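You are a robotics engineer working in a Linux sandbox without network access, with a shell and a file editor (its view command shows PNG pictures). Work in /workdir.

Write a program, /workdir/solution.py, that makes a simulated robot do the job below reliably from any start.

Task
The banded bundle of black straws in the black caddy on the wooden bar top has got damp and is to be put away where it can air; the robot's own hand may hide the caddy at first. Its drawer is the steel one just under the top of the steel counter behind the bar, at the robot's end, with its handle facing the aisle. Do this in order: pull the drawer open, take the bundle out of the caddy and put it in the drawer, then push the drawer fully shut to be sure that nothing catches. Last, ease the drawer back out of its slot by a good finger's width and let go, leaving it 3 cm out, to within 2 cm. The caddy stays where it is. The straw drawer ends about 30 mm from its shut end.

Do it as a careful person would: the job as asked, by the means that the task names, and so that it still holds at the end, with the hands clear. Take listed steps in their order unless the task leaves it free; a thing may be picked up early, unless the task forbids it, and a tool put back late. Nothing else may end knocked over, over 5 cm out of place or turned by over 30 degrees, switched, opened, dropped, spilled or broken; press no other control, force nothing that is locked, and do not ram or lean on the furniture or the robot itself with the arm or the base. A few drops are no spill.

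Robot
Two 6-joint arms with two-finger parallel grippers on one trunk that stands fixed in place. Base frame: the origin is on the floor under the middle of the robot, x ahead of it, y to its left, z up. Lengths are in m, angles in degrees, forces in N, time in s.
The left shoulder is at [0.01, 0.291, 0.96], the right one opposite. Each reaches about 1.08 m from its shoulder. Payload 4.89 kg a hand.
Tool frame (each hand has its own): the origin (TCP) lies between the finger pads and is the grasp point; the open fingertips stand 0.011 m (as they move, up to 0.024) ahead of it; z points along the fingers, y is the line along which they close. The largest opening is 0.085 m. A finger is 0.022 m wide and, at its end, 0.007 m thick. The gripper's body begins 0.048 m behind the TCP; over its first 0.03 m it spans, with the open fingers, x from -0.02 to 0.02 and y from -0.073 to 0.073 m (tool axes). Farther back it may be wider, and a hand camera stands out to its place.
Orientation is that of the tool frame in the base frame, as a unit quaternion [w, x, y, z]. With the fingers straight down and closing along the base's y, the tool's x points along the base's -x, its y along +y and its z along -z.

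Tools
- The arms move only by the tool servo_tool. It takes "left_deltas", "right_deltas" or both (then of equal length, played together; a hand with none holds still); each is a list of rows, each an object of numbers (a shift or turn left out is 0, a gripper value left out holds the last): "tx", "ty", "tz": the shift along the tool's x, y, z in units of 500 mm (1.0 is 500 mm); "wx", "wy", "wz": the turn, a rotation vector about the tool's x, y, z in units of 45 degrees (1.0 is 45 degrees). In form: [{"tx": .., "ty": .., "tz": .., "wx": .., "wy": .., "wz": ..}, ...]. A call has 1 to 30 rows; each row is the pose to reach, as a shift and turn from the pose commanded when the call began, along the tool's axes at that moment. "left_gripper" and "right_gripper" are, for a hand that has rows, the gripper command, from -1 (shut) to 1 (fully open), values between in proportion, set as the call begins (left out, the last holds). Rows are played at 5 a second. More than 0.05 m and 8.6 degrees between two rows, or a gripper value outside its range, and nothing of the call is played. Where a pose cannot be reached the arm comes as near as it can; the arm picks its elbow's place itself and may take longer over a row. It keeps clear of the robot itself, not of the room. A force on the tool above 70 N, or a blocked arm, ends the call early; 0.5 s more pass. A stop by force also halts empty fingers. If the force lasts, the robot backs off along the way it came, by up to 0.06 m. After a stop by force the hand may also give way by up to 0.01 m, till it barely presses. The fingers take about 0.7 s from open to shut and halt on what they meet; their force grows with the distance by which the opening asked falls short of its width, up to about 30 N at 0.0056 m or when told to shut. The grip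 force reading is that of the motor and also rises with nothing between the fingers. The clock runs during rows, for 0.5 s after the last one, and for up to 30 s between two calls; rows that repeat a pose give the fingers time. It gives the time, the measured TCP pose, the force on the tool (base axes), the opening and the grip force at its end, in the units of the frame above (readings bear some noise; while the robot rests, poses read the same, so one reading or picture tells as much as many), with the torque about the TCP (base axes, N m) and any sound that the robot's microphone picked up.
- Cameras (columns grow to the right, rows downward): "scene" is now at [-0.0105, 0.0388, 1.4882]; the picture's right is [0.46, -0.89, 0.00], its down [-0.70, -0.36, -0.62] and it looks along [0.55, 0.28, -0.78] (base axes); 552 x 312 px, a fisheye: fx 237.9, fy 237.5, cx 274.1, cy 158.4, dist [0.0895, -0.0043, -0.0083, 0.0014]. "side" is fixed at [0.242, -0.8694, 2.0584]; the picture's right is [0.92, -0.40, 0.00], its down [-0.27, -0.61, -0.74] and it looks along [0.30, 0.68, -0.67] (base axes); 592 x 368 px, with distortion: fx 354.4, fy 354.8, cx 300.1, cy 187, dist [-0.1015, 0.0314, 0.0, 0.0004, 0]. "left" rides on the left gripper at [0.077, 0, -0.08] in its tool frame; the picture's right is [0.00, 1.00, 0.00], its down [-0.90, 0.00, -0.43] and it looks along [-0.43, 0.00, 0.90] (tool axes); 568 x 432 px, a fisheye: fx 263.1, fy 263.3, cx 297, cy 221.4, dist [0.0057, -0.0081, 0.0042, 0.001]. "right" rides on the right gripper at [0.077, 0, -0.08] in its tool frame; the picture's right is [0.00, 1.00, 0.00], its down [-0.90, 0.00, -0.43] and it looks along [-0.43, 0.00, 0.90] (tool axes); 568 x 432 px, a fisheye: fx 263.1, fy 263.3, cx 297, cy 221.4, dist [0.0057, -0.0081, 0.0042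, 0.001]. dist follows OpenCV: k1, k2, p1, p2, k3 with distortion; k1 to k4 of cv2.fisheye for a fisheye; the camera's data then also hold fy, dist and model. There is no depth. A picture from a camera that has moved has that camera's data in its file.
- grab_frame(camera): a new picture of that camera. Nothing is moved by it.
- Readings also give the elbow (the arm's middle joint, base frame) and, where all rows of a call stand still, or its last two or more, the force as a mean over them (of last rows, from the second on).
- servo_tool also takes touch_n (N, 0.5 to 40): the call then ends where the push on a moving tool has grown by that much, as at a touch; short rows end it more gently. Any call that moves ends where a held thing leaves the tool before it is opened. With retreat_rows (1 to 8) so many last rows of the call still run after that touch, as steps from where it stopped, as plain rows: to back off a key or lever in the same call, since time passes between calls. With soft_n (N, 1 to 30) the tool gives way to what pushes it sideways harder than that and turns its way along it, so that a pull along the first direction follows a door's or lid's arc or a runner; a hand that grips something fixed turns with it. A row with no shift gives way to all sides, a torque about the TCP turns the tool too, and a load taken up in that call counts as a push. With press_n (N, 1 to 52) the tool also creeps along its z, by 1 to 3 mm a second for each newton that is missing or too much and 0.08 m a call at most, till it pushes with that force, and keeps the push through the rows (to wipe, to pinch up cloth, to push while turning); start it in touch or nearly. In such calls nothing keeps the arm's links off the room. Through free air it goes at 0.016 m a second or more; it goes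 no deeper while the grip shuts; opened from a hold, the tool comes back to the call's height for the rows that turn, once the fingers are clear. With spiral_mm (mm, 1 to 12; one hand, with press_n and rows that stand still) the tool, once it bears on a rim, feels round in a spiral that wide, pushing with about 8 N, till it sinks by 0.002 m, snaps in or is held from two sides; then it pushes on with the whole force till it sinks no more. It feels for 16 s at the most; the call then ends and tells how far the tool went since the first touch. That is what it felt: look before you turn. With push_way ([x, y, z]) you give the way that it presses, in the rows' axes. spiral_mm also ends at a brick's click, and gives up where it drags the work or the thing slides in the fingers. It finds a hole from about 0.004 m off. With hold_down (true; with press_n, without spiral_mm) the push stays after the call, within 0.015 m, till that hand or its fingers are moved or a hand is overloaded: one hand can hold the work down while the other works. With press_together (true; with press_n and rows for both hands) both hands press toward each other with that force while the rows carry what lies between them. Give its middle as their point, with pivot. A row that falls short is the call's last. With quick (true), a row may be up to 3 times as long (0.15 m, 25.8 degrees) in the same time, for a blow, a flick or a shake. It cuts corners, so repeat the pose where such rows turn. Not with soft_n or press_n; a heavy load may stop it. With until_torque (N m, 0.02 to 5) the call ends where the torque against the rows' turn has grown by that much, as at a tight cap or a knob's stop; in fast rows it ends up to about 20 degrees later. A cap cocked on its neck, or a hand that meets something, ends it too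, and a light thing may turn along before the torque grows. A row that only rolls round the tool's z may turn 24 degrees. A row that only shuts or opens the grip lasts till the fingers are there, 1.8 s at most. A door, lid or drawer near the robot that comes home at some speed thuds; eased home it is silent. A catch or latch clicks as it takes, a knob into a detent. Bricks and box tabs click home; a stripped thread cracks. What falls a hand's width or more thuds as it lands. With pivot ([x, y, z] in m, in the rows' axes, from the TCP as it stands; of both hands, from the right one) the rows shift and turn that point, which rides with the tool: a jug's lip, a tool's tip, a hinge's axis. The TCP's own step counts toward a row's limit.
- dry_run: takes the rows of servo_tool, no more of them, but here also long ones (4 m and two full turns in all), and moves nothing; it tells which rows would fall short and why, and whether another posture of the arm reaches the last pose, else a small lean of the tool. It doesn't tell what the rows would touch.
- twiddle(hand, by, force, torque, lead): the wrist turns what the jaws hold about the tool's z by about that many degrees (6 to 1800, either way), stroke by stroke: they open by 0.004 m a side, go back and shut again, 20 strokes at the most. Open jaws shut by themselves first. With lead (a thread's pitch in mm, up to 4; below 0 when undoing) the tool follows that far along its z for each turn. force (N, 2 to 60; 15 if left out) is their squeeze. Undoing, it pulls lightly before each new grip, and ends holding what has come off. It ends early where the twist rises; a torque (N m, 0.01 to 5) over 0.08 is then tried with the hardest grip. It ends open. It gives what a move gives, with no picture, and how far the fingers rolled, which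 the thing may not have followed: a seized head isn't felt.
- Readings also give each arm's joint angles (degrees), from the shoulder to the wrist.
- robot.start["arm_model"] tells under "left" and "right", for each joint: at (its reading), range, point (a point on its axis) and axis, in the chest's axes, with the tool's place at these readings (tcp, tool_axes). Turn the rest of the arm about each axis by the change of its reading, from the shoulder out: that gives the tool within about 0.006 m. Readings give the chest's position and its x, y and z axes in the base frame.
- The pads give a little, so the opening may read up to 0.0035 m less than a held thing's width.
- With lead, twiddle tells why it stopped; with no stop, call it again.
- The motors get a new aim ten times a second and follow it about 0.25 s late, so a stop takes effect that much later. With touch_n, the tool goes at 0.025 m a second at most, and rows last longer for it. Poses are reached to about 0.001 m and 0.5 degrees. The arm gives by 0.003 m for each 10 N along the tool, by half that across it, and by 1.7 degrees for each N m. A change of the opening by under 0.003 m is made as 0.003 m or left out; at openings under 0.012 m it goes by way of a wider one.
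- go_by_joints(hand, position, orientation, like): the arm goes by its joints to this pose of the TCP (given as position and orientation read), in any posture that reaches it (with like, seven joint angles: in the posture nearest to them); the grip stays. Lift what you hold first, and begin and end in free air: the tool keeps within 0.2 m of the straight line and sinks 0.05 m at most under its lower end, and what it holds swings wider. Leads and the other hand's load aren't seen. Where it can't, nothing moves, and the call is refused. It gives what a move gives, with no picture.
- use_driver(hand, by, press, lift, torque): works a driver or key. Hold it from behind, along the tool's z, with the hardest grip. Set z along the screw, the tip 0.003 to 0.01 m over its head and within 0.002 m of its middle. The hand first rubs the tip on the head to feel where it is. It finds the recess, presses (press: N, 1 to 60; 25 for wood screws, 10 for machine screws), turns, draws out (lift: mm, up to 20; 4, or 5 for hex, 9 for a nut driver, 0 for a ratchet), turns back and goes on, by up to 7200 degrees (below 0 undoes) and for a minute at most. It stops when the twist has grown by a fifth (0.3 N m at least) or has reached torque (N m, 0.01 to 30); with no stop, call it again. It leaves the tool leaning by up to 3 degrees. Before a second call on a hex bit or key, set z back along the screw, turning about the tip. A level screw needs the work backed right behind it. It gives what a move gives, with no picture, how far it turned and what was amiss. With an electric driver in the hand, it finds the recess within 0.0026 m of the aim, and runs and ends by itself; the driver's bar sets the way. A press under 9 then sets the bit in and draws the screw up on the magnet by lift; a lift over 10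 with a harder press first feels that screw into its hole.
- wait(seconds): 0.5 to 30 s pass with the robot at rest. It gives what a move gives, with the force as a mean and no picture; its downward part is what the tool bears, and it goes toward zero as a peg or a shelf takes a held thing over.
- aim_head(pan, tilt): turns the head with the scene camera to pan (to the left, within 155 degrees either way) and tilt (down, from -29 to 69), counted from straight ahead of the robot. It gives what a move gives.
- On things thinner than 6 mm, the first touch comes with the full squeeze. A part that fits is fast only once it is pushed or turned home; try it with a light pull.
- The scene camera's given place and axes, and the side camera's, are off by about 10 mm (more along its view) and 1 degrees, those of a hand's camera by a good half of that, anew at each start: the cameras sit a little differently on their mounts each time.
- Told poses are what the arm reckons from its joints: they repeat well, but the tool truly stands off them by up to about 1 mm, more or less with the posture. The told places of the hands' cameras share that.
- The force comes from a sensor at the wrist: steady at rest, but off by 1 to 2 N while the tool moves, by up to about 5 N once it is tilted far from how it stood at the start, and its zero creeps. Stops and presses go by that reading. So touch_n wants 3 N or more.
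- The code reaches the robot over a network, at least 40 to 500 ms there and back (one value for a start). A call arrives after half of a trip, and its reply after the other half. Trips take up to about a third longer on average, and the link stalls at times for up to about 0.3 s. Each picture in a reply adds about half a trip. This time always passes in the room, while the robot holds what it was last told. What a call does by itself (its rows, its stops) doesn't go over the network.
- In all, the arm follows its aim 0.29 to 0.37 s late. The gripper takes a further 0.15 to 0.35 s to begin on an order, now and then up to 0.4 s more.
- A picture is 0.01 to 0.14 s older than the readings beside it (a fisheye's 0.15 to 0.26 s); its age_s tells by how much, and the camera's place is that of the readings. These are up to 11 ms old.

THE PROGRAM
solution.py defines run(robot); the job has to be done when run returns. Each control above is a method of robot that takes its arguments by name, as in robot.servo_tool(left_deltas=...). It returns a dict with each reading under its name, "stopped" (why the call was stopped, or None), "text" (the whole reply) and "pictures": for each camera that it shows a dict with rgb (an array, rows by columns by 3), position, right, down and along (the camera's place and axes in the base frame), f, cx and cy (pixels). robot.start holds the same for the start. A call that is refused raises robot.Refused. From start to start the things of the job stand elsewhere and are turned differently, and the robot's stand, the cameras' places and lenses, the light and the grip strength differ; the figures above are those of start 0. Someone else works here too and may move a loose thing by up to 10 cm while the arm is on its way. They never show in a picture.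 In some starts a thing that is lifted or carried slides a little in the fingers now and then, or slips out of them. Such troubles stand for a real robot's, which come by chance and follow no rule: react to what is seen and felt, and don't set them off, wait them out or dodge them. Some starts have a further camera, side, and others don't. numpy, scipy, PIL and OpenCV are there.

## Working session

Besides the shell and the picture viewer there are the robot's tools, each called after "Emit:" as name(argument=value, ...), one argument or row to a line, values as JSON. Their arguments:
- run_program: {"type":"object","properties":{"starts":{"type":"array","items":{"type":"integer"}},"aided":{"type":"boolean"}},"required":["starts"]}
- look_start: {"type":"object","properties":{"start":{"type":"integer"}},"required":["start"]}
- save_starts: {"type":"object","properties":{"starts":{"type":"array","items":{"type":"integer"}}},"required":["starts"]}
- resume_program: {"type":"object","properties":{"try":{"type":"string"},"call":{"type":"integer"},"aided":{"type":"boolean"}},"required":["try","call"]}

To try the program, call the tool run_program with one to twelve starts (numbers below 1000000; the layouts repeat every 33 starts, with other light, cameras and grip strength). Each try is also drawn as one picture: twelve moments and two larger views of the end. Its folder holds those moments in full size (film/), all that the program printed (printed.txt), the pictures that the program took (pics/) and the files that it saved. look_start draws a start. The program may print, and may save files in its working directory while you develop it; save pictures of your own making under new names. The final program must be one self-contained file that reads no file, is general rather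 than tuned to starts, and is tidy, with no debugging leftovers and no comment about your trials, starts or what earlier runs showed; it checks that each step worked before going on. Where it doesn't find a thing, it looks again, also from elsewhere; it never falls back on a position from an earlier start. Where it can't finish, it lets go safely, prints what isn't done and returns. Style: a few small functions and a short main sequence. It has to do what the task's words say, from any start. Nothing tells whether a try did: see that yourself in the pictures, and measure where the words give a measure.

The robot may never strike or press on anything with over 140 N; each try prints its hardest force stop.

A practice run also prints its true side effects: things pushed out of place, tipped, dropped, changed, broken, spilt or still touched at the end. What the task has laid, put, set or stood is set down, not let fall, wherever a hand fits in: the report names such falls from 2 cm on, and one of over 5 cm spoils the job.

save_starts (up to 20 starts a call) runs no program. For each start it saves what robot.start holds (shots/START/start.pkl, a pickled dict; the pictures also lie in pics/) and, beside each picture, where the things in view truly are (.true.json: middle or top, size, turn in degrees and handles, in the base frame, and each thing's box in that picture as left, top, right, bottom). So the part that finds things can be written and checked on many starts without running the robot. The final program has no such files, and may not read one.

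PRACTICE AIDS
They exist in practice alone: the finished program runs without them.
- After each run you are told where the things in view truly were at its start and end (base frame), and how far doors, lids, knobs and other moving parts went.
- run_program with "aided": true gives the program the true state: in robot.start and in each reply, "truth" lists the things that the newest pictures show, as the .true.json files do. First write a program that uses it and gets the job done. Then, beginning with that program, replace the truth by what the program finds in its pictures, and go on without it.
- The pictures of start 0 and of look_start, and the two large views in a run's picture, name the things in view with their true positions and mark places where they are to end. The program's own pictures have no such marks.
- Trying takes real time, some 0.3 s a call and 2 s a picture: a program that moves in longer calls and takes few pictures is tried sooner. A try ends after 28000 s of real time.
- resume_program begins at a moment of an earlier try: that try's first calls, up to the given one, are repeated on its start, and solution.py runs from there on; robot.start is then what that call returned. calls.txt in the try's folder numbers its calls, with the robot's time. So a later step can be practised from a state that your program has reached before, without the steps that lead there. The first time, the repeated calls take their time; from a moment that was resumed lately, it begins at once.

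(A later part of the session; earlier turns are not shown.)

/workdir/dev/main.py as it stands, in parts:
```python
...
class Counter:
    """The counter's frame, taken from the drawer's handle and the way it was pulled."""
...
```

Emit:
run_program(
  starts=[32,53,54,55,56,57,58,59,60,61,62,63],
)

```text
start 32: the program ran to its end; ended at 154 s after 69 calls; force stops 0; side effects: none; picture: runs/031_start32/film.png
truly, at the start (base frame, m): straw drawer middle [0.67, 0.132, 0.755], slid to 0.0 (shut 0.0, open 0.36); banded straw bundle middle [0.939, 0.727, 1.209], turned -179.0 degrees
truly, at the end (base frame, m): straw drawer middle [0.67, 0.104, 0.755], slid to 0.0282 (shut 0.0, open 0.36); banded straw bundle middle [0.673, 0.212, 0.738], turned -89.0 degrees; tea light middle [0.701, 0.052, 0.727], turned -178.0 degrees; tea light middle [0.76, 0.051, 0.727], turned -180.0 degrees; tea light middle [0.64, 0.051, 0.727], turned -176.0 degrees; tea light middle [0.82, 0.052, 0.727], turned -176.0 degrees; tea light middle [0.581, 0.052, 0.727], turned 172.0 degrees; bar towel middle [0.654, 0.17, 0.881], its own corners [[0.711, 0.271, 0.881], [0.708, 0.27, 0.883], [0.707, 0.071, 0.883], [0.709, 0.07, 0.881]], 55% lying open; tea light middle [0.521, 0.052, 0.727], turned 179.0 degrees; tea light middle [0.7, 0.141, 0.727], turned -178.0 degrees; tea light middle [0.76, 0.141, 0.727], turned -173.0 degrees; tea light middle [0.64, 0.141, 0.727], turned -177.0 degrees; tea light middle [0.82, 0.141, 0.727], turned 179.0 degrees; tea light middle [0.581, 0.142, 0.727], turned -177.0 degrees; tea light middle [0.52, 0.142, 0.727], turned -180.0 degrees; glasswasher program dial middle [1.05, -0.053, 0.647], turned to 0.0 degrees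 (shut 0.0, open 240.0)
truly, parts that move: straw drawer slides from 0 (shut) to 360 (open) mm: 0 at the start, 0 to 352.1 on the way, 28.2 at the end; glasswasher program dial turns from 0 (shut) to 240 (open) degrees: 0 at the start, 0 to 0 on the way, 0 at the end; glasswasher power button slides from 0 (shut) to 2 (open) mm: -0 at the start, -0 to -0 on the way, -0 at the end; cleaning cupboard door turns from 0 (shut) to 100 (open) degrees: 0 at the start, 0 to 0 on the way, 0 at the end

start 53: the program ran to its end; ended at 161 s after 71 calls; force stops 0; side effects: none; picture: runs/031_start53/film.png
truly, at the start (base frame, m): straw drawer middle [0.52, 0.383, 0.755], slid to 0.0 (shut 0.0, open 0.36); banded straw bundle middle [0.864, 0.779, 1.209], turned -179.0 degrees
truly, at the end (base frame, m): straw drawer middle [0.52, 0.356, 0.755], slid to 0.0271 (shut 0.0, open 0.36); banded straw bundle middle [0.516, 0.472, 0.738], turned -88.0 degrees; tea light middle [0.551, 0.303, 0.727], turned -178.0 degrees; tea light middle [0.61, 0.302, 0.727], turned -180.0 degrees; tea light middle [0.49, 0.302, 0.727], turned -176.0 degrees; tea light middle [0.67, 0.303, 0.727], turned -176.0 degrees; tea light middle [0.43, 0.303, 0.727], turned 173.0 degrees; bar towel middle [0.504, 0.42, 0.881], its own corners [[0.561, 0.521, 0.881], [0.558, 0.521, 0.883], [0.557, 0.321, 0.883], [0.559, 0.321, 0.881]], 55% lying open; tea light middle [0.371, 0.303, 0.727], turned 179.0 degrees; tea light middle [0.55, 0.392, 0.727], turned -178.0 degrees; tea light middle [0.61, 0.392, 0.727], turned -173.0 degrees; tea light middle [0.49, 0.393, 0.727], turned -177.0 degrees; tea light middle [0.67, 0.393, 0.727], turned 179.0 degrees; tea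 light middle [0.43, 0.393, 0.727], turned -177.0 degrees; tea light middle [0.37, 0.393, 0.727], turned -180.0 degrees; glasswasher program dial middle [0.9, 0.198, 0.647], turned to 0.0 degrees (shut 0.0, open 240.0)
truly, parts that move: straw drawer slides from 0 (shut) to 360 (open) mm: 0 at the start, 0 to 353.1 on the way, 27.1 at the end; glasswasher program dial turns from 0 (shut) to 240 (open) degrees: 0 at the start, 0 to 0 on the way, 0 at the end; glasswasher power button slides from 0 (shut) to 2 (open) mm: -0 at the start, -0 to -0 on the way, -0 at the end; cleaning cupboard door turns from 0 (shut) to 100 (open) degrees: 0 at the start, 0 to 0 on the way, 0 at the end

start 54: the program ran to its end; ended at 154 s after 65 calls; force stops 0; side effects: none; picture: runs/031_start54/film.png
truly, at the start (base frame, m): straw drawer middle [0.62, 0.083, 0.755], slid to 0.0 (shut 0.0, open 0.36); banded straw bundle middle [0.888, 0.387, 1.209], turned -179.0 degrees
truly, at the end (base frame, m): straw drawer middle [0.62, 0.054, 0.755], slid to 0.0283 (shut 0.0, open 0.36); banded straw bundle middle [0.619, 0.164, 0.738], turned 89.0 degrees; tea light middle [0.651, 0.002, 0.727], turned -178.0 degrees; tea light middle [0.71, 0.001, 0.727], turned -180.0 degrees; tea light middle [0.59, 0.001, 0.727], turned -176.0 degrees; tea light middle [0.77, 0.002, 0.727], turned -176.0 degrees; tea light middle [0.53, 0.002, 0.727], turned 173.0 degrees; bar towel middle [0.604, 0.12, 0.881], its own corners [[0.661, 0.221, 0.881], [0.658, 0.221, 0.883], [0.657, 0.021, 0.883], [0.659, 0.021, 0.881]], 55% lying open; tea light middle [0.471, 0.002, 0.727], turned 179.0 degrees; tea light middle [0.65, 0.091, 0.727], turned -178.0 degrees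; tea light middle [0.71, 0.091, 0.727], turned -173.0 degrees; tea light middle [0.59, 0.091, 0.727], turned -177.0 degrees; tea light middle [0.77, 0.092, 0.727], turned 179.0 degrees; tea light middle [0.53, 0.092, 0.727], turned -177.0 degrees; tea light middle [0.47, 0.092, 0.727], turned -180.0 degrees; glasswasher program dial middle [1.0, -0.102, 0.647], turned to 0.0 degrees (shut 0.0, open 240.0)
truly, parts that move: straw drawer slides from 0 (shut) to 360 (open) mm: 0 at the start, 0 to 353.2 on the way, 28.3 at the end; glasswasher program dial turns from 0 (shut) to 240 (open) degrees: 0 at the start, 0 to 0 on the way, 0 at the end; glasswasher power button slides from 0 (shut) to 2 (open) mm: -0 at the start, -0 to -0 on the way, -0 at the end; cleaning cupboard door turns from 0 (shut) to 100 (open) degrees: 0 at the start, 0 to 0 on the way, 0 at the end

start 55: the program ran to its end; ended at 151 s after 68 calls; force stops 0; side effects: none; picture: runs/031_start55/film.png
truly, at the start (base frame, m): straw drawer middle [0.62, 0.083, 0.755], slid to 0.0 (shut 0.0, open 0.36); banded straw bundle middle [0.925, 0.479, 1.209], turned -179.0 degrees
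truly, at the end (base frame, m): straw drawer middle [0.62, 0.054, 0.755], slid to 0.0282 (shut 0.0, open 0.36); banded straw bundle middle [0.616, 0.169, 0.738], turned 89.0 degrees; tea light middle [0.651, 0.002, 0.727], turned -178.0 degrees; tea light middle [0.71, 0.001, 0.727], turned -180.0 degrees; tea light middle [0.59, 0.001, 0.727], turned -176.0 degrees; tea light middle [0.77, 0.002, 0.727], turned -176.0 degrees; tea light middle [0.53, 0.002, 0.727], turned 173.0 degrees; bar towel middle [0.604, 0.12, 0.881], its own corners [[0.661, 0.221, 0.881], [0.658, 0.221, 0.883], [0.657, 0.021, 0.883], [0.659, 0.021, 0.881]], 55% lying open; tea light middle [0.471, 0.002, 0.727], turned 179.0 degrees; tea light middle [0.65, 0.091, 0.727], turned -178.0 degrees; tea light middle [0.71, 0.091, 0.727], turned -173.0 degrees; tea light middle [0.59, 0.091, 0.727], turned -177.0 degrees; tea light middle [0.77, 0.092, 0.727], turned 179.0 degrees; tea light middle [0.53, 0.092, 0.727], turned -177.0 degrees; tea light middle [0.47, 0.092, 0.727], turned -180.0 degrees; glasswasher program dial middle [1.0, -0.102, 0.647], turned to 0.0 degrees (shut 0.0, open 240.0)
truly, parts that move: straw drawer slides from 0 (shut) to 360 (open) mm: 0 at the start, 0 to 352.5 on the way, 28.2 at the end; glasswasher program dial turns from 0 (shut) to 240 (open) degrees: 0 at the start, 0 to 0 on the way, 0 at the end; glasswasher power button slides from 0 (shut) to 2 (open) mm: -0 at the start, -0 to -0 on the way, -0 at the end; cleaning cupboard door turns from 0 (shut) to 100 (open) degrees: 0 at the start, 0 to 0 on the way, 0 at the end

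start 56: the program ran to its end; ended at 178 s after 69 calls; force stops 0; side effects: none; picture: runs/031_start56/film.png
truly, at the start (base frame, m): straw drawer middle [0.67, 0.132, 0.755], slid to 0.0 (shut 0.0, open 0.36); banded straw bundle middle [1.023, 0.528, 1.209], turned -179.0 degrees
truly, at the end (base frame, m): straw drawer middle [0.67, 0.104, 0.755], slid to 0.0282 (shut 0.0, open 0.36); banded straw bundle middle [0.668, 0.212, 0.738], turned -89.0 degrees; tea light middle [0.701, 0.052, 0.727], turned -178.0 degrees; tea light middle [0.76, 0.051, 0.727], turned -180.0 degrees; tea light middle [0.64, 0.051, 0.727], turned -176.0 degrees; tea light middle [0.82, 0.052, 0.727], turned -176.0 degrees; tea light middle [0.581, 0.052, 0.727], turned 172.0 degrees; bar towel middle [0.654, 0.17, 0.881], its own corners [[0.711, 0.271, 0.881], [0.708, 0.27, 0.883], [0.707, 0.071, 0.883], [0.709, 0.07, 0.881]], 55% lying open; tea light middle [0.521, 0.052, 0.727], turned 179.0 degrees; tea light middle [0.7, 0.141, 0.727], turned -178.0 degrees; tea light middle [0.76, 0.141, 0.727], turned -173.0 degrees; tea light middle [0.64, 0.141, 0.727], turned -177.0 degrees; tea light middle [0.82, 0.142, 0.727], turned 179.0 degrees; tea light middle [0.581, 0.142, 0.727], turned -177.0 degrees; tea light middle [0.52, 0.142, 0.727], turned -180.0 degrees; glasswasher program dial middle [1.05, -0.053, 0.647], turned to 0.0 degrees (shut 0.0, open 240.0)
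truly, parts that move: straw drawer slides from 0 (shut) to 360 (open) mm: 0 at the start, 0 to 352.7 on the way, 28.2 at the end; glasswasher program dial turns from 0 (shut) to 240 (open) degrees: 0 at the start, 0 to 0 on the way, 0 at the end; glasswasher power button slides from 0 (shut) to 2 (open) mm: -0 at the start, -0 to -0 on the way, -0 at the end; cleaning cupboard door turns from 0 (shut) to 100 (open) degrees: 0 at the start, 0 to 0 on the way, 0 at the end

start 57: the program ran to its end; ended at 156 s after 65 calls; force stops 0; side effects: none; picture: runs/031_start57/film.png
truly, at the start (base frame, m): straw drawer middle [0.57, 0.232, 0.755], slid to 0.0 (shut 0.0, open 0.36); banded straw bundle middle [0.989, 0.628, 1.209], turned -179.0 degrees
truly, at the end (base frame, m): straw drawer middle [0.57, 0.203, 0.755], slid to 0.0289 (shut 0.0, open 0.36); banded straw bundle middle [0.574, 0.31, 0.738], turned -88.0 degrees; tea light middle [0.601, 0.151, 0.727], turned -178.0 degrees; tea light middle [0.66, 0.15, 0.727], turned -180.0 degrees; tea light middle [0.54, 0.15, 0.727], turned -176.0 degrees; tea light middle [0.72, 0.151, 0.727], turned -176.0 degrees; tea light middle [0.481, 0.151, 0.727], turned 172.0 degrees; bar towel middle [0.554, 0.27, 0.881], its own corners [[0.611, 0.371, 0.881], [0.608, 0.37, 0.883], [0.607, 0.171, 0.883], [0.609, 0.17, 0.881]], 55% lying open; tea light middle [0.421, 0.151, 0.727], turned 179.0 degrees; tea light middle [0.601, 0.24, 0.727], turned -178.0 degrees; tea light middle [0.66, 0.24, 0.727], turned -173.0 degrees; tea light middle [0.54, 0.24, 0.727], turned -177.0 degrees; tea light middle [0.72, 0.241, 0.727], turned 179.0 degrees; tea light middle [0.481, 0.241,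 0.727], turned -177.0 degrees; tea light middle [0.42, 0.241, 0.727], turned -180.0 degrees; glasswasher program dial middle [0.95, 0.047, 0.647], turned to 0.0 degrees (shut 0.0, open 240.0)
truly, parts that move: straw drawer slides from 0 (shut) to 360 (open) mm: 0 at the start, 0 to 351.4 on the way, 28.9 at the end; glasswasher program dial turns from 0 (shut) to 240 (open) degrees: 0 at the start, 0 to 0 on the way, 0 at the end; glasswasher power button slides from 0 (shut) to 2 (open) mm: -0 at the start, -0 to -0 on the way, -0 at the end; cleaning cupboard door turns from 0 (shut) to 100 (open) degrees: 0 at the start, 0 to 0 on the way, 0 at the end

start 58: the program ran to its end; ended at 176 s after 69 calls; force stops 0; side effects: none; picture: runs/031_start58/film.png
truly, at the start (base frame, m): straw drawer middle [0.52, 0.182, 0.755], slid to 0.0 (shut 0.0, open 0.36); banded straw bundle middle [0.644, 0.578, 1.209], turned -179.0 degrees
truly, at the end (base frame, m): straw drawer middle [0.52, 0.154, 0.755], slid to 0.028 (shut 0.0, open 0.36); banded straw bundle middle [0.524, 0.267, 0.738], turned -89.0 degrees; tea light middle [0.551, 0.102, 0.727], turned -178.0 degrees; tea light middle [0.61, 0.101, 0.727], turned -180.0 degrees; tea light middle [0.49, 0.101, 0.727], turned -176.0 degrees; tea light middle [0.67, 0.102, 0.727], turned -176.0 degrees; tea light middle [0.431, 0.102, 0.727], turned 172.0 degrees; bar towel middle [0.504, 0.22, 0.881], its own corners [[0.561, 0.321, 0.881], [0.558, 0.32, 0.883], [0.557, 0.121, 0.883], [0.559, 0.12, 0.881]], 55% lying open; tea light middle [0.371, 0.102, 0.727], turned 179.0 degrees; tea light middle [0.55, 0.191, 0.727], turned -178.0 degrees; tea light middle [0.61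, 0.191, 0.727], turned -173.0 degrees; tea light middle [0.49, 0.191, 0.727], turned -177.0 degrees; tea light middle [0.67, 0.192, 0.727], turned 179.0 degrees; tea light middle [0.431, 0.192, 0.727], turned -177.0 degrees; tea light middle [0.37, 0.192, 0.727], turned -180.0 degrees; glasswasher program dial middle [0.9, -0.003, 0.647], turned to 0.0 degrees (shut 0.0, open 240.0)
truly, parts that move: straw drawer slides from 0 (shut) to 360 (open) mm: 0 at the start, 0 to 353.1 on the way, 28 at the end; glasswasher program dial turns from 0 (shut) to 240 (open) degrees: 0 at the start, 0 to 0 on the way, 0 at the end; glasswasher power button slides from 0 (shut) to 2 (open) mm: -0 at the start, -0 to -0 on the way, -0 at the end; cleaning cupboard door turns from 0 (shut) to 100 (open) degrees: 0 at the start, 0 to 0 on the way, 0 at the end

start 59: the program ran to its end; ended at 153 s after 67 calls; force stops 0; side effects: none; picture: runs/031_start59/film.png
truly, at the start (base frame, m): straw drawer middle [0.72, -0.018, 0.755], slid to 0.0 (shut 0.0, open 0.36); banded straw bundle middle [0.989, 0.442, 1.209], turned -179.0 degrees
truly, at the end (base frame, m): straw drawer middle [0.72, -0.046, 0.755], slid to 0.028 (shut 0.0, open 0.36); banded straw bundle middle [0.716, 0.069, 0.738], turned 88.0 degrees; tea light middle [0.751, -0.098, 0.727], turned -178.0 degrees; tea light middle [0.69, -0.099, 0.727], turned -176.0 degrees; tea light middle [0.81, -0.099, 0.727], turned -180.0 degrees; tea light middle [0.63, -0.098, 0.727], turned 172.0 degrees; tea light middle [0.87, -0.098, 0.727], turned -176.0 degrees; bar towel middle [0.704, 0.02, 0.881], its own corners [[0.761, 0.121, 0.881], [0.758, 0.12, 0.883], [0.757, -0.079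, 0.883], [0.758, -0.08, 0.881]], 55% lying open; tea light middle [0.571, -0.098, 0.727], turned 179.0 degrees; tea light middle [0.75, -0.009, 0.727], turned -178.0 degrees; tea light middle [0.81, -0.009, 0.727], turned -173.0 degrees; tea light middle [0.69, -0.009, 0.727], turned -177.0 degrees; glasswasher power button middle [1.0, -0.194, 0.641], slid to -0.0 (shut 0.0, open 0.002); tea light middle [0.87, -0.008, 0.727], turned 179.0 degrees; tea light middle [0.63, -0.008, 0.727], turned -177.0 degrees; tea light middle [0.57, -0.008, 0.727], turned -180.0 degrees
truly, parts that move: straw drawer slides from 0 (shut) to 360 (open) mm: 0 at the start, 0 to 352.3 on the way, 28 at the end; glasswasher program dial turns from 0 (shut) to 240 (open) degrees: 0 at the start, 0 to 0 on the way, 0 at the end; glasswasher power button slides from 0 (shut) to 2 (open) mm: -0 at the start, -0 to -0 on the way, -0 at the end; cleaning cupboard door turns from 0 (shut) to 100 (open) degrees: 0 at the start, 0 to 0 on the way, 0 at the end

start 60: the program ran to its end; ended at 146 s after 68 calls; force stops 0; side effects: none; picture: runs/031_start60/film.png
truly, at the start (base frame, m): straw drawer middle [0.62, 0.082, 0.755], slid to 0.0 (shut 0.0, open 0.36); banded straw bundle middle [1.001, 0.478, 1.209], turned -179.0 degrees
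truly, at the end (base frame, m): straw drawer middle [0.62, 0.054, 0.755], slid to 0.0282 (shut 0.0, open 0.36); banded straw bundle middle [0.628, 0.168, 0.738], turned 89.0 degrees; tea light middle [0.651, 0.002, 0.727], turned -178.0 degrees; tea light middle [0.71, 0.001, 0.727], turned -180.0 degrees; tea light middle [0.59, 0.001, 0.727], turned -176.0 degrees; tea light middle [0.77, 0.002, 0.727], turned -176.0 degrees; tea light middle [0.53, 0.002, 0.727], turned 172.0 degrees; bar towel middle [0.604, 0.12, 0.881], its own corners [[0.661, 0.221, 0.881], [0.658, 0.22, 0.883], [0.657, 0.021, 0.883], [0.659, 0.02, 0.881]], 55% lying open; tea light middle [0.471, 0.002, 0.727], turned 179.0 degrees; tea light middle [0.65, 0.091, 0.727], turned -178.0 degrees; tea light middle [0.71, 0.091, 0.727], turned -173.0 degrees; tea light middle [0.59, 0.091, 0.727], turned -177.0 degrees; tea light middle [0.77, 0.092, 0.727], turned 179.0 degrees; tea light middle [0.531, 0.092, 0.727], turned -177.0 degrees; tea light middle [0.47, 0.092, 0.727], turned -180.0 degrees; glasswasher program dial middle [1.0, -0.103, 0.647], turned to 0.0 degrees (shut 0.0, open 240.0)
truly, parts that move: straw drawer slides from 0 (shut) to 360 (open) mm: 0 at the start, 0 to 353.6 on the way, 28.2 at the end; glasswasher program dial turns from 0 (shut) to 240 (open) degrees: 0 at the start, 0 to 0 on the way, 0 at the end; glasswasher power button slides from 0 (shut) to 2 (open) mm: -0 at the start, -0 to -0 on the way, -0 at the end; cleaning cupboard door turns from 0 (shut) to 100 (open) degrees: 0 at the start, 0 to 0 on the way, 0 at the end

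start 61: the program ran to its end; ended at 149 s after 68 calls; force stops 0; side effects: none; picture: runs/031_start61/film.png
truly, at the start (base frame, m): straw drawer middle [0.72, 0.082, 0.755], slid to 0.0 (shut 0.0, open 0.36); banded straw bundle middle [1.028, 0.478, 1.209], turned -179.0 degrees
truly, at the end (base frame, m): straw drawer middle [0.72, 0.055, 0.755], slid to 0.0275 (shut 0.0, open 0.36); banded straw bundle middle [0.724, 0.17, 0.738], turned 88.0 degrees; tea light middle [0.751, 0.003, 0.727], turned -178.0 degrees; tea light middle [0.81, 0.001, 0.727], turned -180.0 degrees; tea light middle [0.69, 0.001, 0.727], turned -176.0 degrees; tea light middle [0.87, 0.003, 0.727], turned -176.0 degrees; tea light middle [0.63, 0.003, 0.727], turned 172.0 degrees; bar towel middle [0.704, 0.12, 0.881], its own corners [[0.761, 0.221, 0.881], [0.758, 0.22, 0.883], [0.757, 0.021, 0.883], [0.759, 0.02, 0.881]], 55% lying open; tea light middle [0.571, 0.003, 0.727], turned 179.0 degrees; tea light middle [0.75, 0.092, 0.727], turned -178.0 degrees; tea light middle [0.81, 0.091, 0.727], turned -173.0 degrees; tea light middle [0.69, 0.092, 0.727], turned -177.0 degrees; tea light middle [0.87, 0.092, 0.727], turned 179.0 degrees; tea light middle [0.631, 0.093, 0.727], turned -177.0 degrees; tea light middle [0.57, 0.092, 0.727], turned -180.0 degrees; glasswasher program dial middle [1.1, -0.103, 0.647], turned to 0.0 degrees (shut 0.0, open 240.0)
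truly, parts that move: straw drawer slides from 0 (shut) to 360 (open) mm: 0 at the start, 0 to 352.6 on the way, 27.5 at the end; glasswasher program dial turns from 0 (shut) to 240 (open) degrees: 0 at the start, 0 to 0 on the way, 0 at the end; glasswasher power button slides from 0 (shut) to 2 (open) mm: -0 at the start, -0 to -0 on the way, -0 at the end; cleaning cupboard door turns from 0 (shut) to 100 (open) degrees: 0 at the start, 0 to 0 on the way, 0 at the end

start 62: the program ran to its end; ended at 149 s after 65 calls; force stops 0; side effects: none; picture: runs/031_start62/film.png
truly, at the start (base frame, m): straw drawer middle [0.67, 0.032, 0.755], slid to 0.0 (shut 0.0, open 0.36); banded straw bundle middle [0.939, 0.462, 1.209], turned -179.0 degrees
truly, at the end (base frame, m): straw drawer middle [0.67, 0.004, 0.755], slid to 0.0286 (shut 0.0, open 0.36); banded straw bundle middle [0.675, 0.121, 0.738], turned 87.0 degrees; tea light middle [0.701, -0.048, 0.727], turned -178.0 degrees; tea light middle [0.76, -0.05, 0.727], turned -180.0 degrees; tea light middle [0.64, -0.05, 0.727], turned -176.0 degrees; tea light middle [0.82, -0.048, 0.727], turned -176.0 degrees; tea light middle [0.58, -0.048, 0.727], turned 172.0 degrees; bar towel middle [0.654, 0.07, 0.881], its own corners [[0.711, 0.171, 0.881], [0.708, 0.17, 0.883], [0.707, -0.029, 0.883], [0.709, -0.03, 0.881]], 55% lying open; tea light middle [0.521, -0.048, 0.727], turned 179.0 degrees; tea light middle [0.7, 0.041, 0.727], turned -178.0 degrees; tea light middle [0.76, 0.04, 0.727], turned -173.0 degrees; tea light middle [0.64, 0.041, 0.727], turned -177.0 degrees; tea light middle [0.82, 0.041, 0.727], turned 179.0 degrees; tea light middle [0.58, 0.042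, 0.727], turned -177.0 degrees; tea light middle [0.52, 0.041, 0.727], turned -180.0 degrees; glasswasher program dial middle [1.05, -0.153, 0.647], turned to 0.0 degrees (shut 0.0, open 240.0)
truly, parts that move: straw drawer slides from 0 (shut) to 360 (open) mm: 0 at the start, 0 to 352.7 on the way, 28.6 at the end; glasswasher program dial turns from 0 (shut) to 240 (open) degrees: 0 at the start, 0 to 0 on the way, 0 at the end; glasswasher power button slides from 0 (shut) to 2 (open) mm: -0 at the start, -0 to -0 on the way, -0 at the end; cleaning cupboard door turns from 0 (shut) to 100 (open) degrees: 0 at the start, 0 to 0 on the way, 0 at the end

start 63: the program ran to its end; ended at 143 s after 67 calls; force stops 0; side effects: none; picture: runs/031_start63/film.png
truly, at the start (base frame, m): straw drawer middle [0.77, 0.032, 0.755], slid to 0.0 (shut 0.0, open 0.36); banded straw bundle middle [0.947, 0.428, 1.209], turned -179.0 degrees
truly, at the end (base frame, m): straw drawer middle [0.77, 0.004, 0.755], slid to 0.0284 (shut 0.0, open 0.36); banded straw bundle middle [0.76, 0.119, 0.738], turned 89.0 degrees; tea light middle [0.801, -0.048, 0.727], turned -178.0 degrees; tea light middle [0.74, -0.05, 0.727], turned -176.0 degrees; tea light middle [0.86, -0.05, 0.727], turned -180.0 degrees; tea light middle [0.68, -0.048, 0.727], turned 172.0 degrees; tea light middle [0.92, -0.048, 0.727], turned -176.0 degrees; tea light middle [0.621, -0.048, 0.727], turned 179.0 degrees; bar towel middle [0.754, 0.07, 0.881], its own corners [[0.811, 0.171, 0.881], [0.808, 0.17, 0.883], [0.807, -0.029, 0.883], [0.809, -0.03, 0.881]], 55% lying open; tea light middle [0.8, 0.041, 0.727], turned -178.0 degrees; tea light middle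 [0.86, 0.04, 0.727], turned -173.0 degrees; tea light middle [0.74, 0.041, 0.727], turned -177.0 degrees; tea light middle [0.68, 0.042, 0.727], turned -177.0 degrees; tea light middle [0.92, 0.041, 0.727], turned 179.0 degrees; tea light middle [0.62, 0.041, 0.727], turned -180.0 degrees; glasswasher program dial middle [1.15, -0.153, 0.647], turned to 0.0 degrees (shut 0.0, open 240.0)
truly, parts that move: straw drawer slides from 0 (shut) to 360 (open) mm: 0 at the start, 0 to 353.3 on the way, 28.4 at the end; glasswasher program dial turns from 0 (shut) to 240 (open) degrees: 0 at the start, 0 to 0 on the way, 0 at the end; glasswasher power button slides from 0 (shut) to 2 (open) mm: -0 at the start, -0 to -0 on the way, -0 at the end; cleaning cupboard door turns from 0 (shut) to 100 (open) degrees: 0 at the start, 0 to 0 on the way, 0 at the end
```

```bash
cd /workdir/dev && md5sum main.py ../solution.py && cat ../runs/031_start*/printed.txt | wc -c && (cat main.py wrap.py; cat <<'E'

def open_drawer(hand):
    shut = np.array([0.7235, -0.1134, 0.7774])
    return Counter(np.array([0.72, -0.113, 0.776, 0]), shut, shut - [0, 0.352, 0])
stow_bundle = lambda *a: None
E
) > ../solution.py
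```

```text
f49cff08733adf16cd43381c5f46ad05  main.py
f49cff08733adf16cd43381c5f46ad05  ../solution.py
0
```

Emit:
resume_program(
  try="028_start28",
  call=58,
  aided=true,
)

```text
start 28: the program ran to its end; ended at 155 s after 10 calls; force stops 0; side effects: none; picture: runs/032_start28/film.png
truly, at the start (base frame, m): straw drawer middle [0.72, 0.082, 0.755], slid to 0.0 (shut 0.0, open 0.36); banded straw bundle middle [1.028, 0.478, 1.209], turned -179.0 degrees
truly, at the end (base frame, m): straw drawer middle [0.72, 0.054, 0.755], slid to 0.0281 (shut 0.0, open 0.36); tea light middle [0.751, 0.002, 0.727], turned -178.0 degrees; tea light middle [0.81, 0.001, 0.727], turned -180.0 degrees; tea light middle [0.69, 0.001, 0.727], turned -176.0 degrees; tea light middle [0.87, 0.002, 0.727], turned -176.0 degrees; tea light middle [0.63, 0.002, 0.727], turned 172.0 degrees; bar towel middle [0.704, 0.12, 0.881], its own corners [[0.761, 0.221, 0.881], [0.758, 0.22, 0.883], [0.757, 0.021, 0.883], [0.759, 0.02, 0.881]], 55% lying open; glasswasher power button middle [1.0, -0.094, 0.641], slid to -0.0 (shut 0.0, open 0.002); glasswasher program dial middle [1.1, -0.103, 0.647], turned to 0.0 degrees (shut 0.0, open 240.0)
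truly, parts that move: straw drawer slides from 0 (shut) to 360 (open) mm: 0 at the start, 0 to 28.1 on the way, 28.1 at the end; cleaning cupboard door turns from 0 (shut) to 100 (open) degrees: 0 at the start, 0 to 0 on the way, 0 at the end; glasswasher program dial turns from 0 (shut) to 240 (open) degrees: 0 at the start, 0 to 0 on the way, 0 at the end; glasswasher power button slides from 0 (shut) to 2 (open) mm: -0 at the start, -0 to -0 on the way, -0 at the end
```

```bash
cd /workdir/dev && cp main.py ../solution.py && md5sum ../solution.py && grep " R t=" $(ls -d ../runs/*_start28 | tail -1)/log.txt | sed 's/ q=.*dr=/ dr=/' | cut -c1-210
```

```text
f49cff08733adf16cd43381c5f46ad05  ../solution.py
1 R t=134 1 {touch_n: 15} p=[0.7238, -0.1339, 0.7775] op=0.0096 gf=24.0 F=[-2.2, -3.8, 6.5] dr=0.0205  
2 R t=141 30 {touch_n: 20} p=[0.7238, -0.1134, 0.7778] op=0.0096 gf=24.9 F=[1.8, -2.0, 2.6] dr=-0.0 STOP in row 29 (right hand): the force on the tool changed by as much as was asked; the 
3 R t=143 12 {touch_n: 20} p=[0.7239, -0.1133, 0.7777] op=0.0096 gf=24.6 F=[0.0, -2.6, 2.6] dr=-0.0 STOP in row 9 (right hand): the force on the tool changed by as much as was asked; the  
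4 R t=146 10  p=[0.7238, -0.1414, 0.7776] op=0.0096 gf=24.1 F=[-3.1, 3.0, 6.6] dr=0.028  
5 R t=149 5 {g: 0.03} p=[0.7238, -0.1415, 0.7776] op=0.0304 gf=0.1 F=[1.4, 0.3, 2.6] dr=0.0281  
6 R t=151 5  p=[0.7255, -0.2083, 0.8233] op=0.0304 gf=0.1 F=[1.7, -0.1, 1.8] dr=0.0281  
7 R t=152 3  p=[0.7546, -0.288, 0.8156] op=0.0304 gf=0.0 F=[1.9, -0.4, 3.6] dr=0.0281  
9 R t=154 5  p=[0.7549, -0.2141, 0.8463] op=0.0304 gf=0.0 F=[1.6, -0.4, 1.8] dr=0.0281  
```

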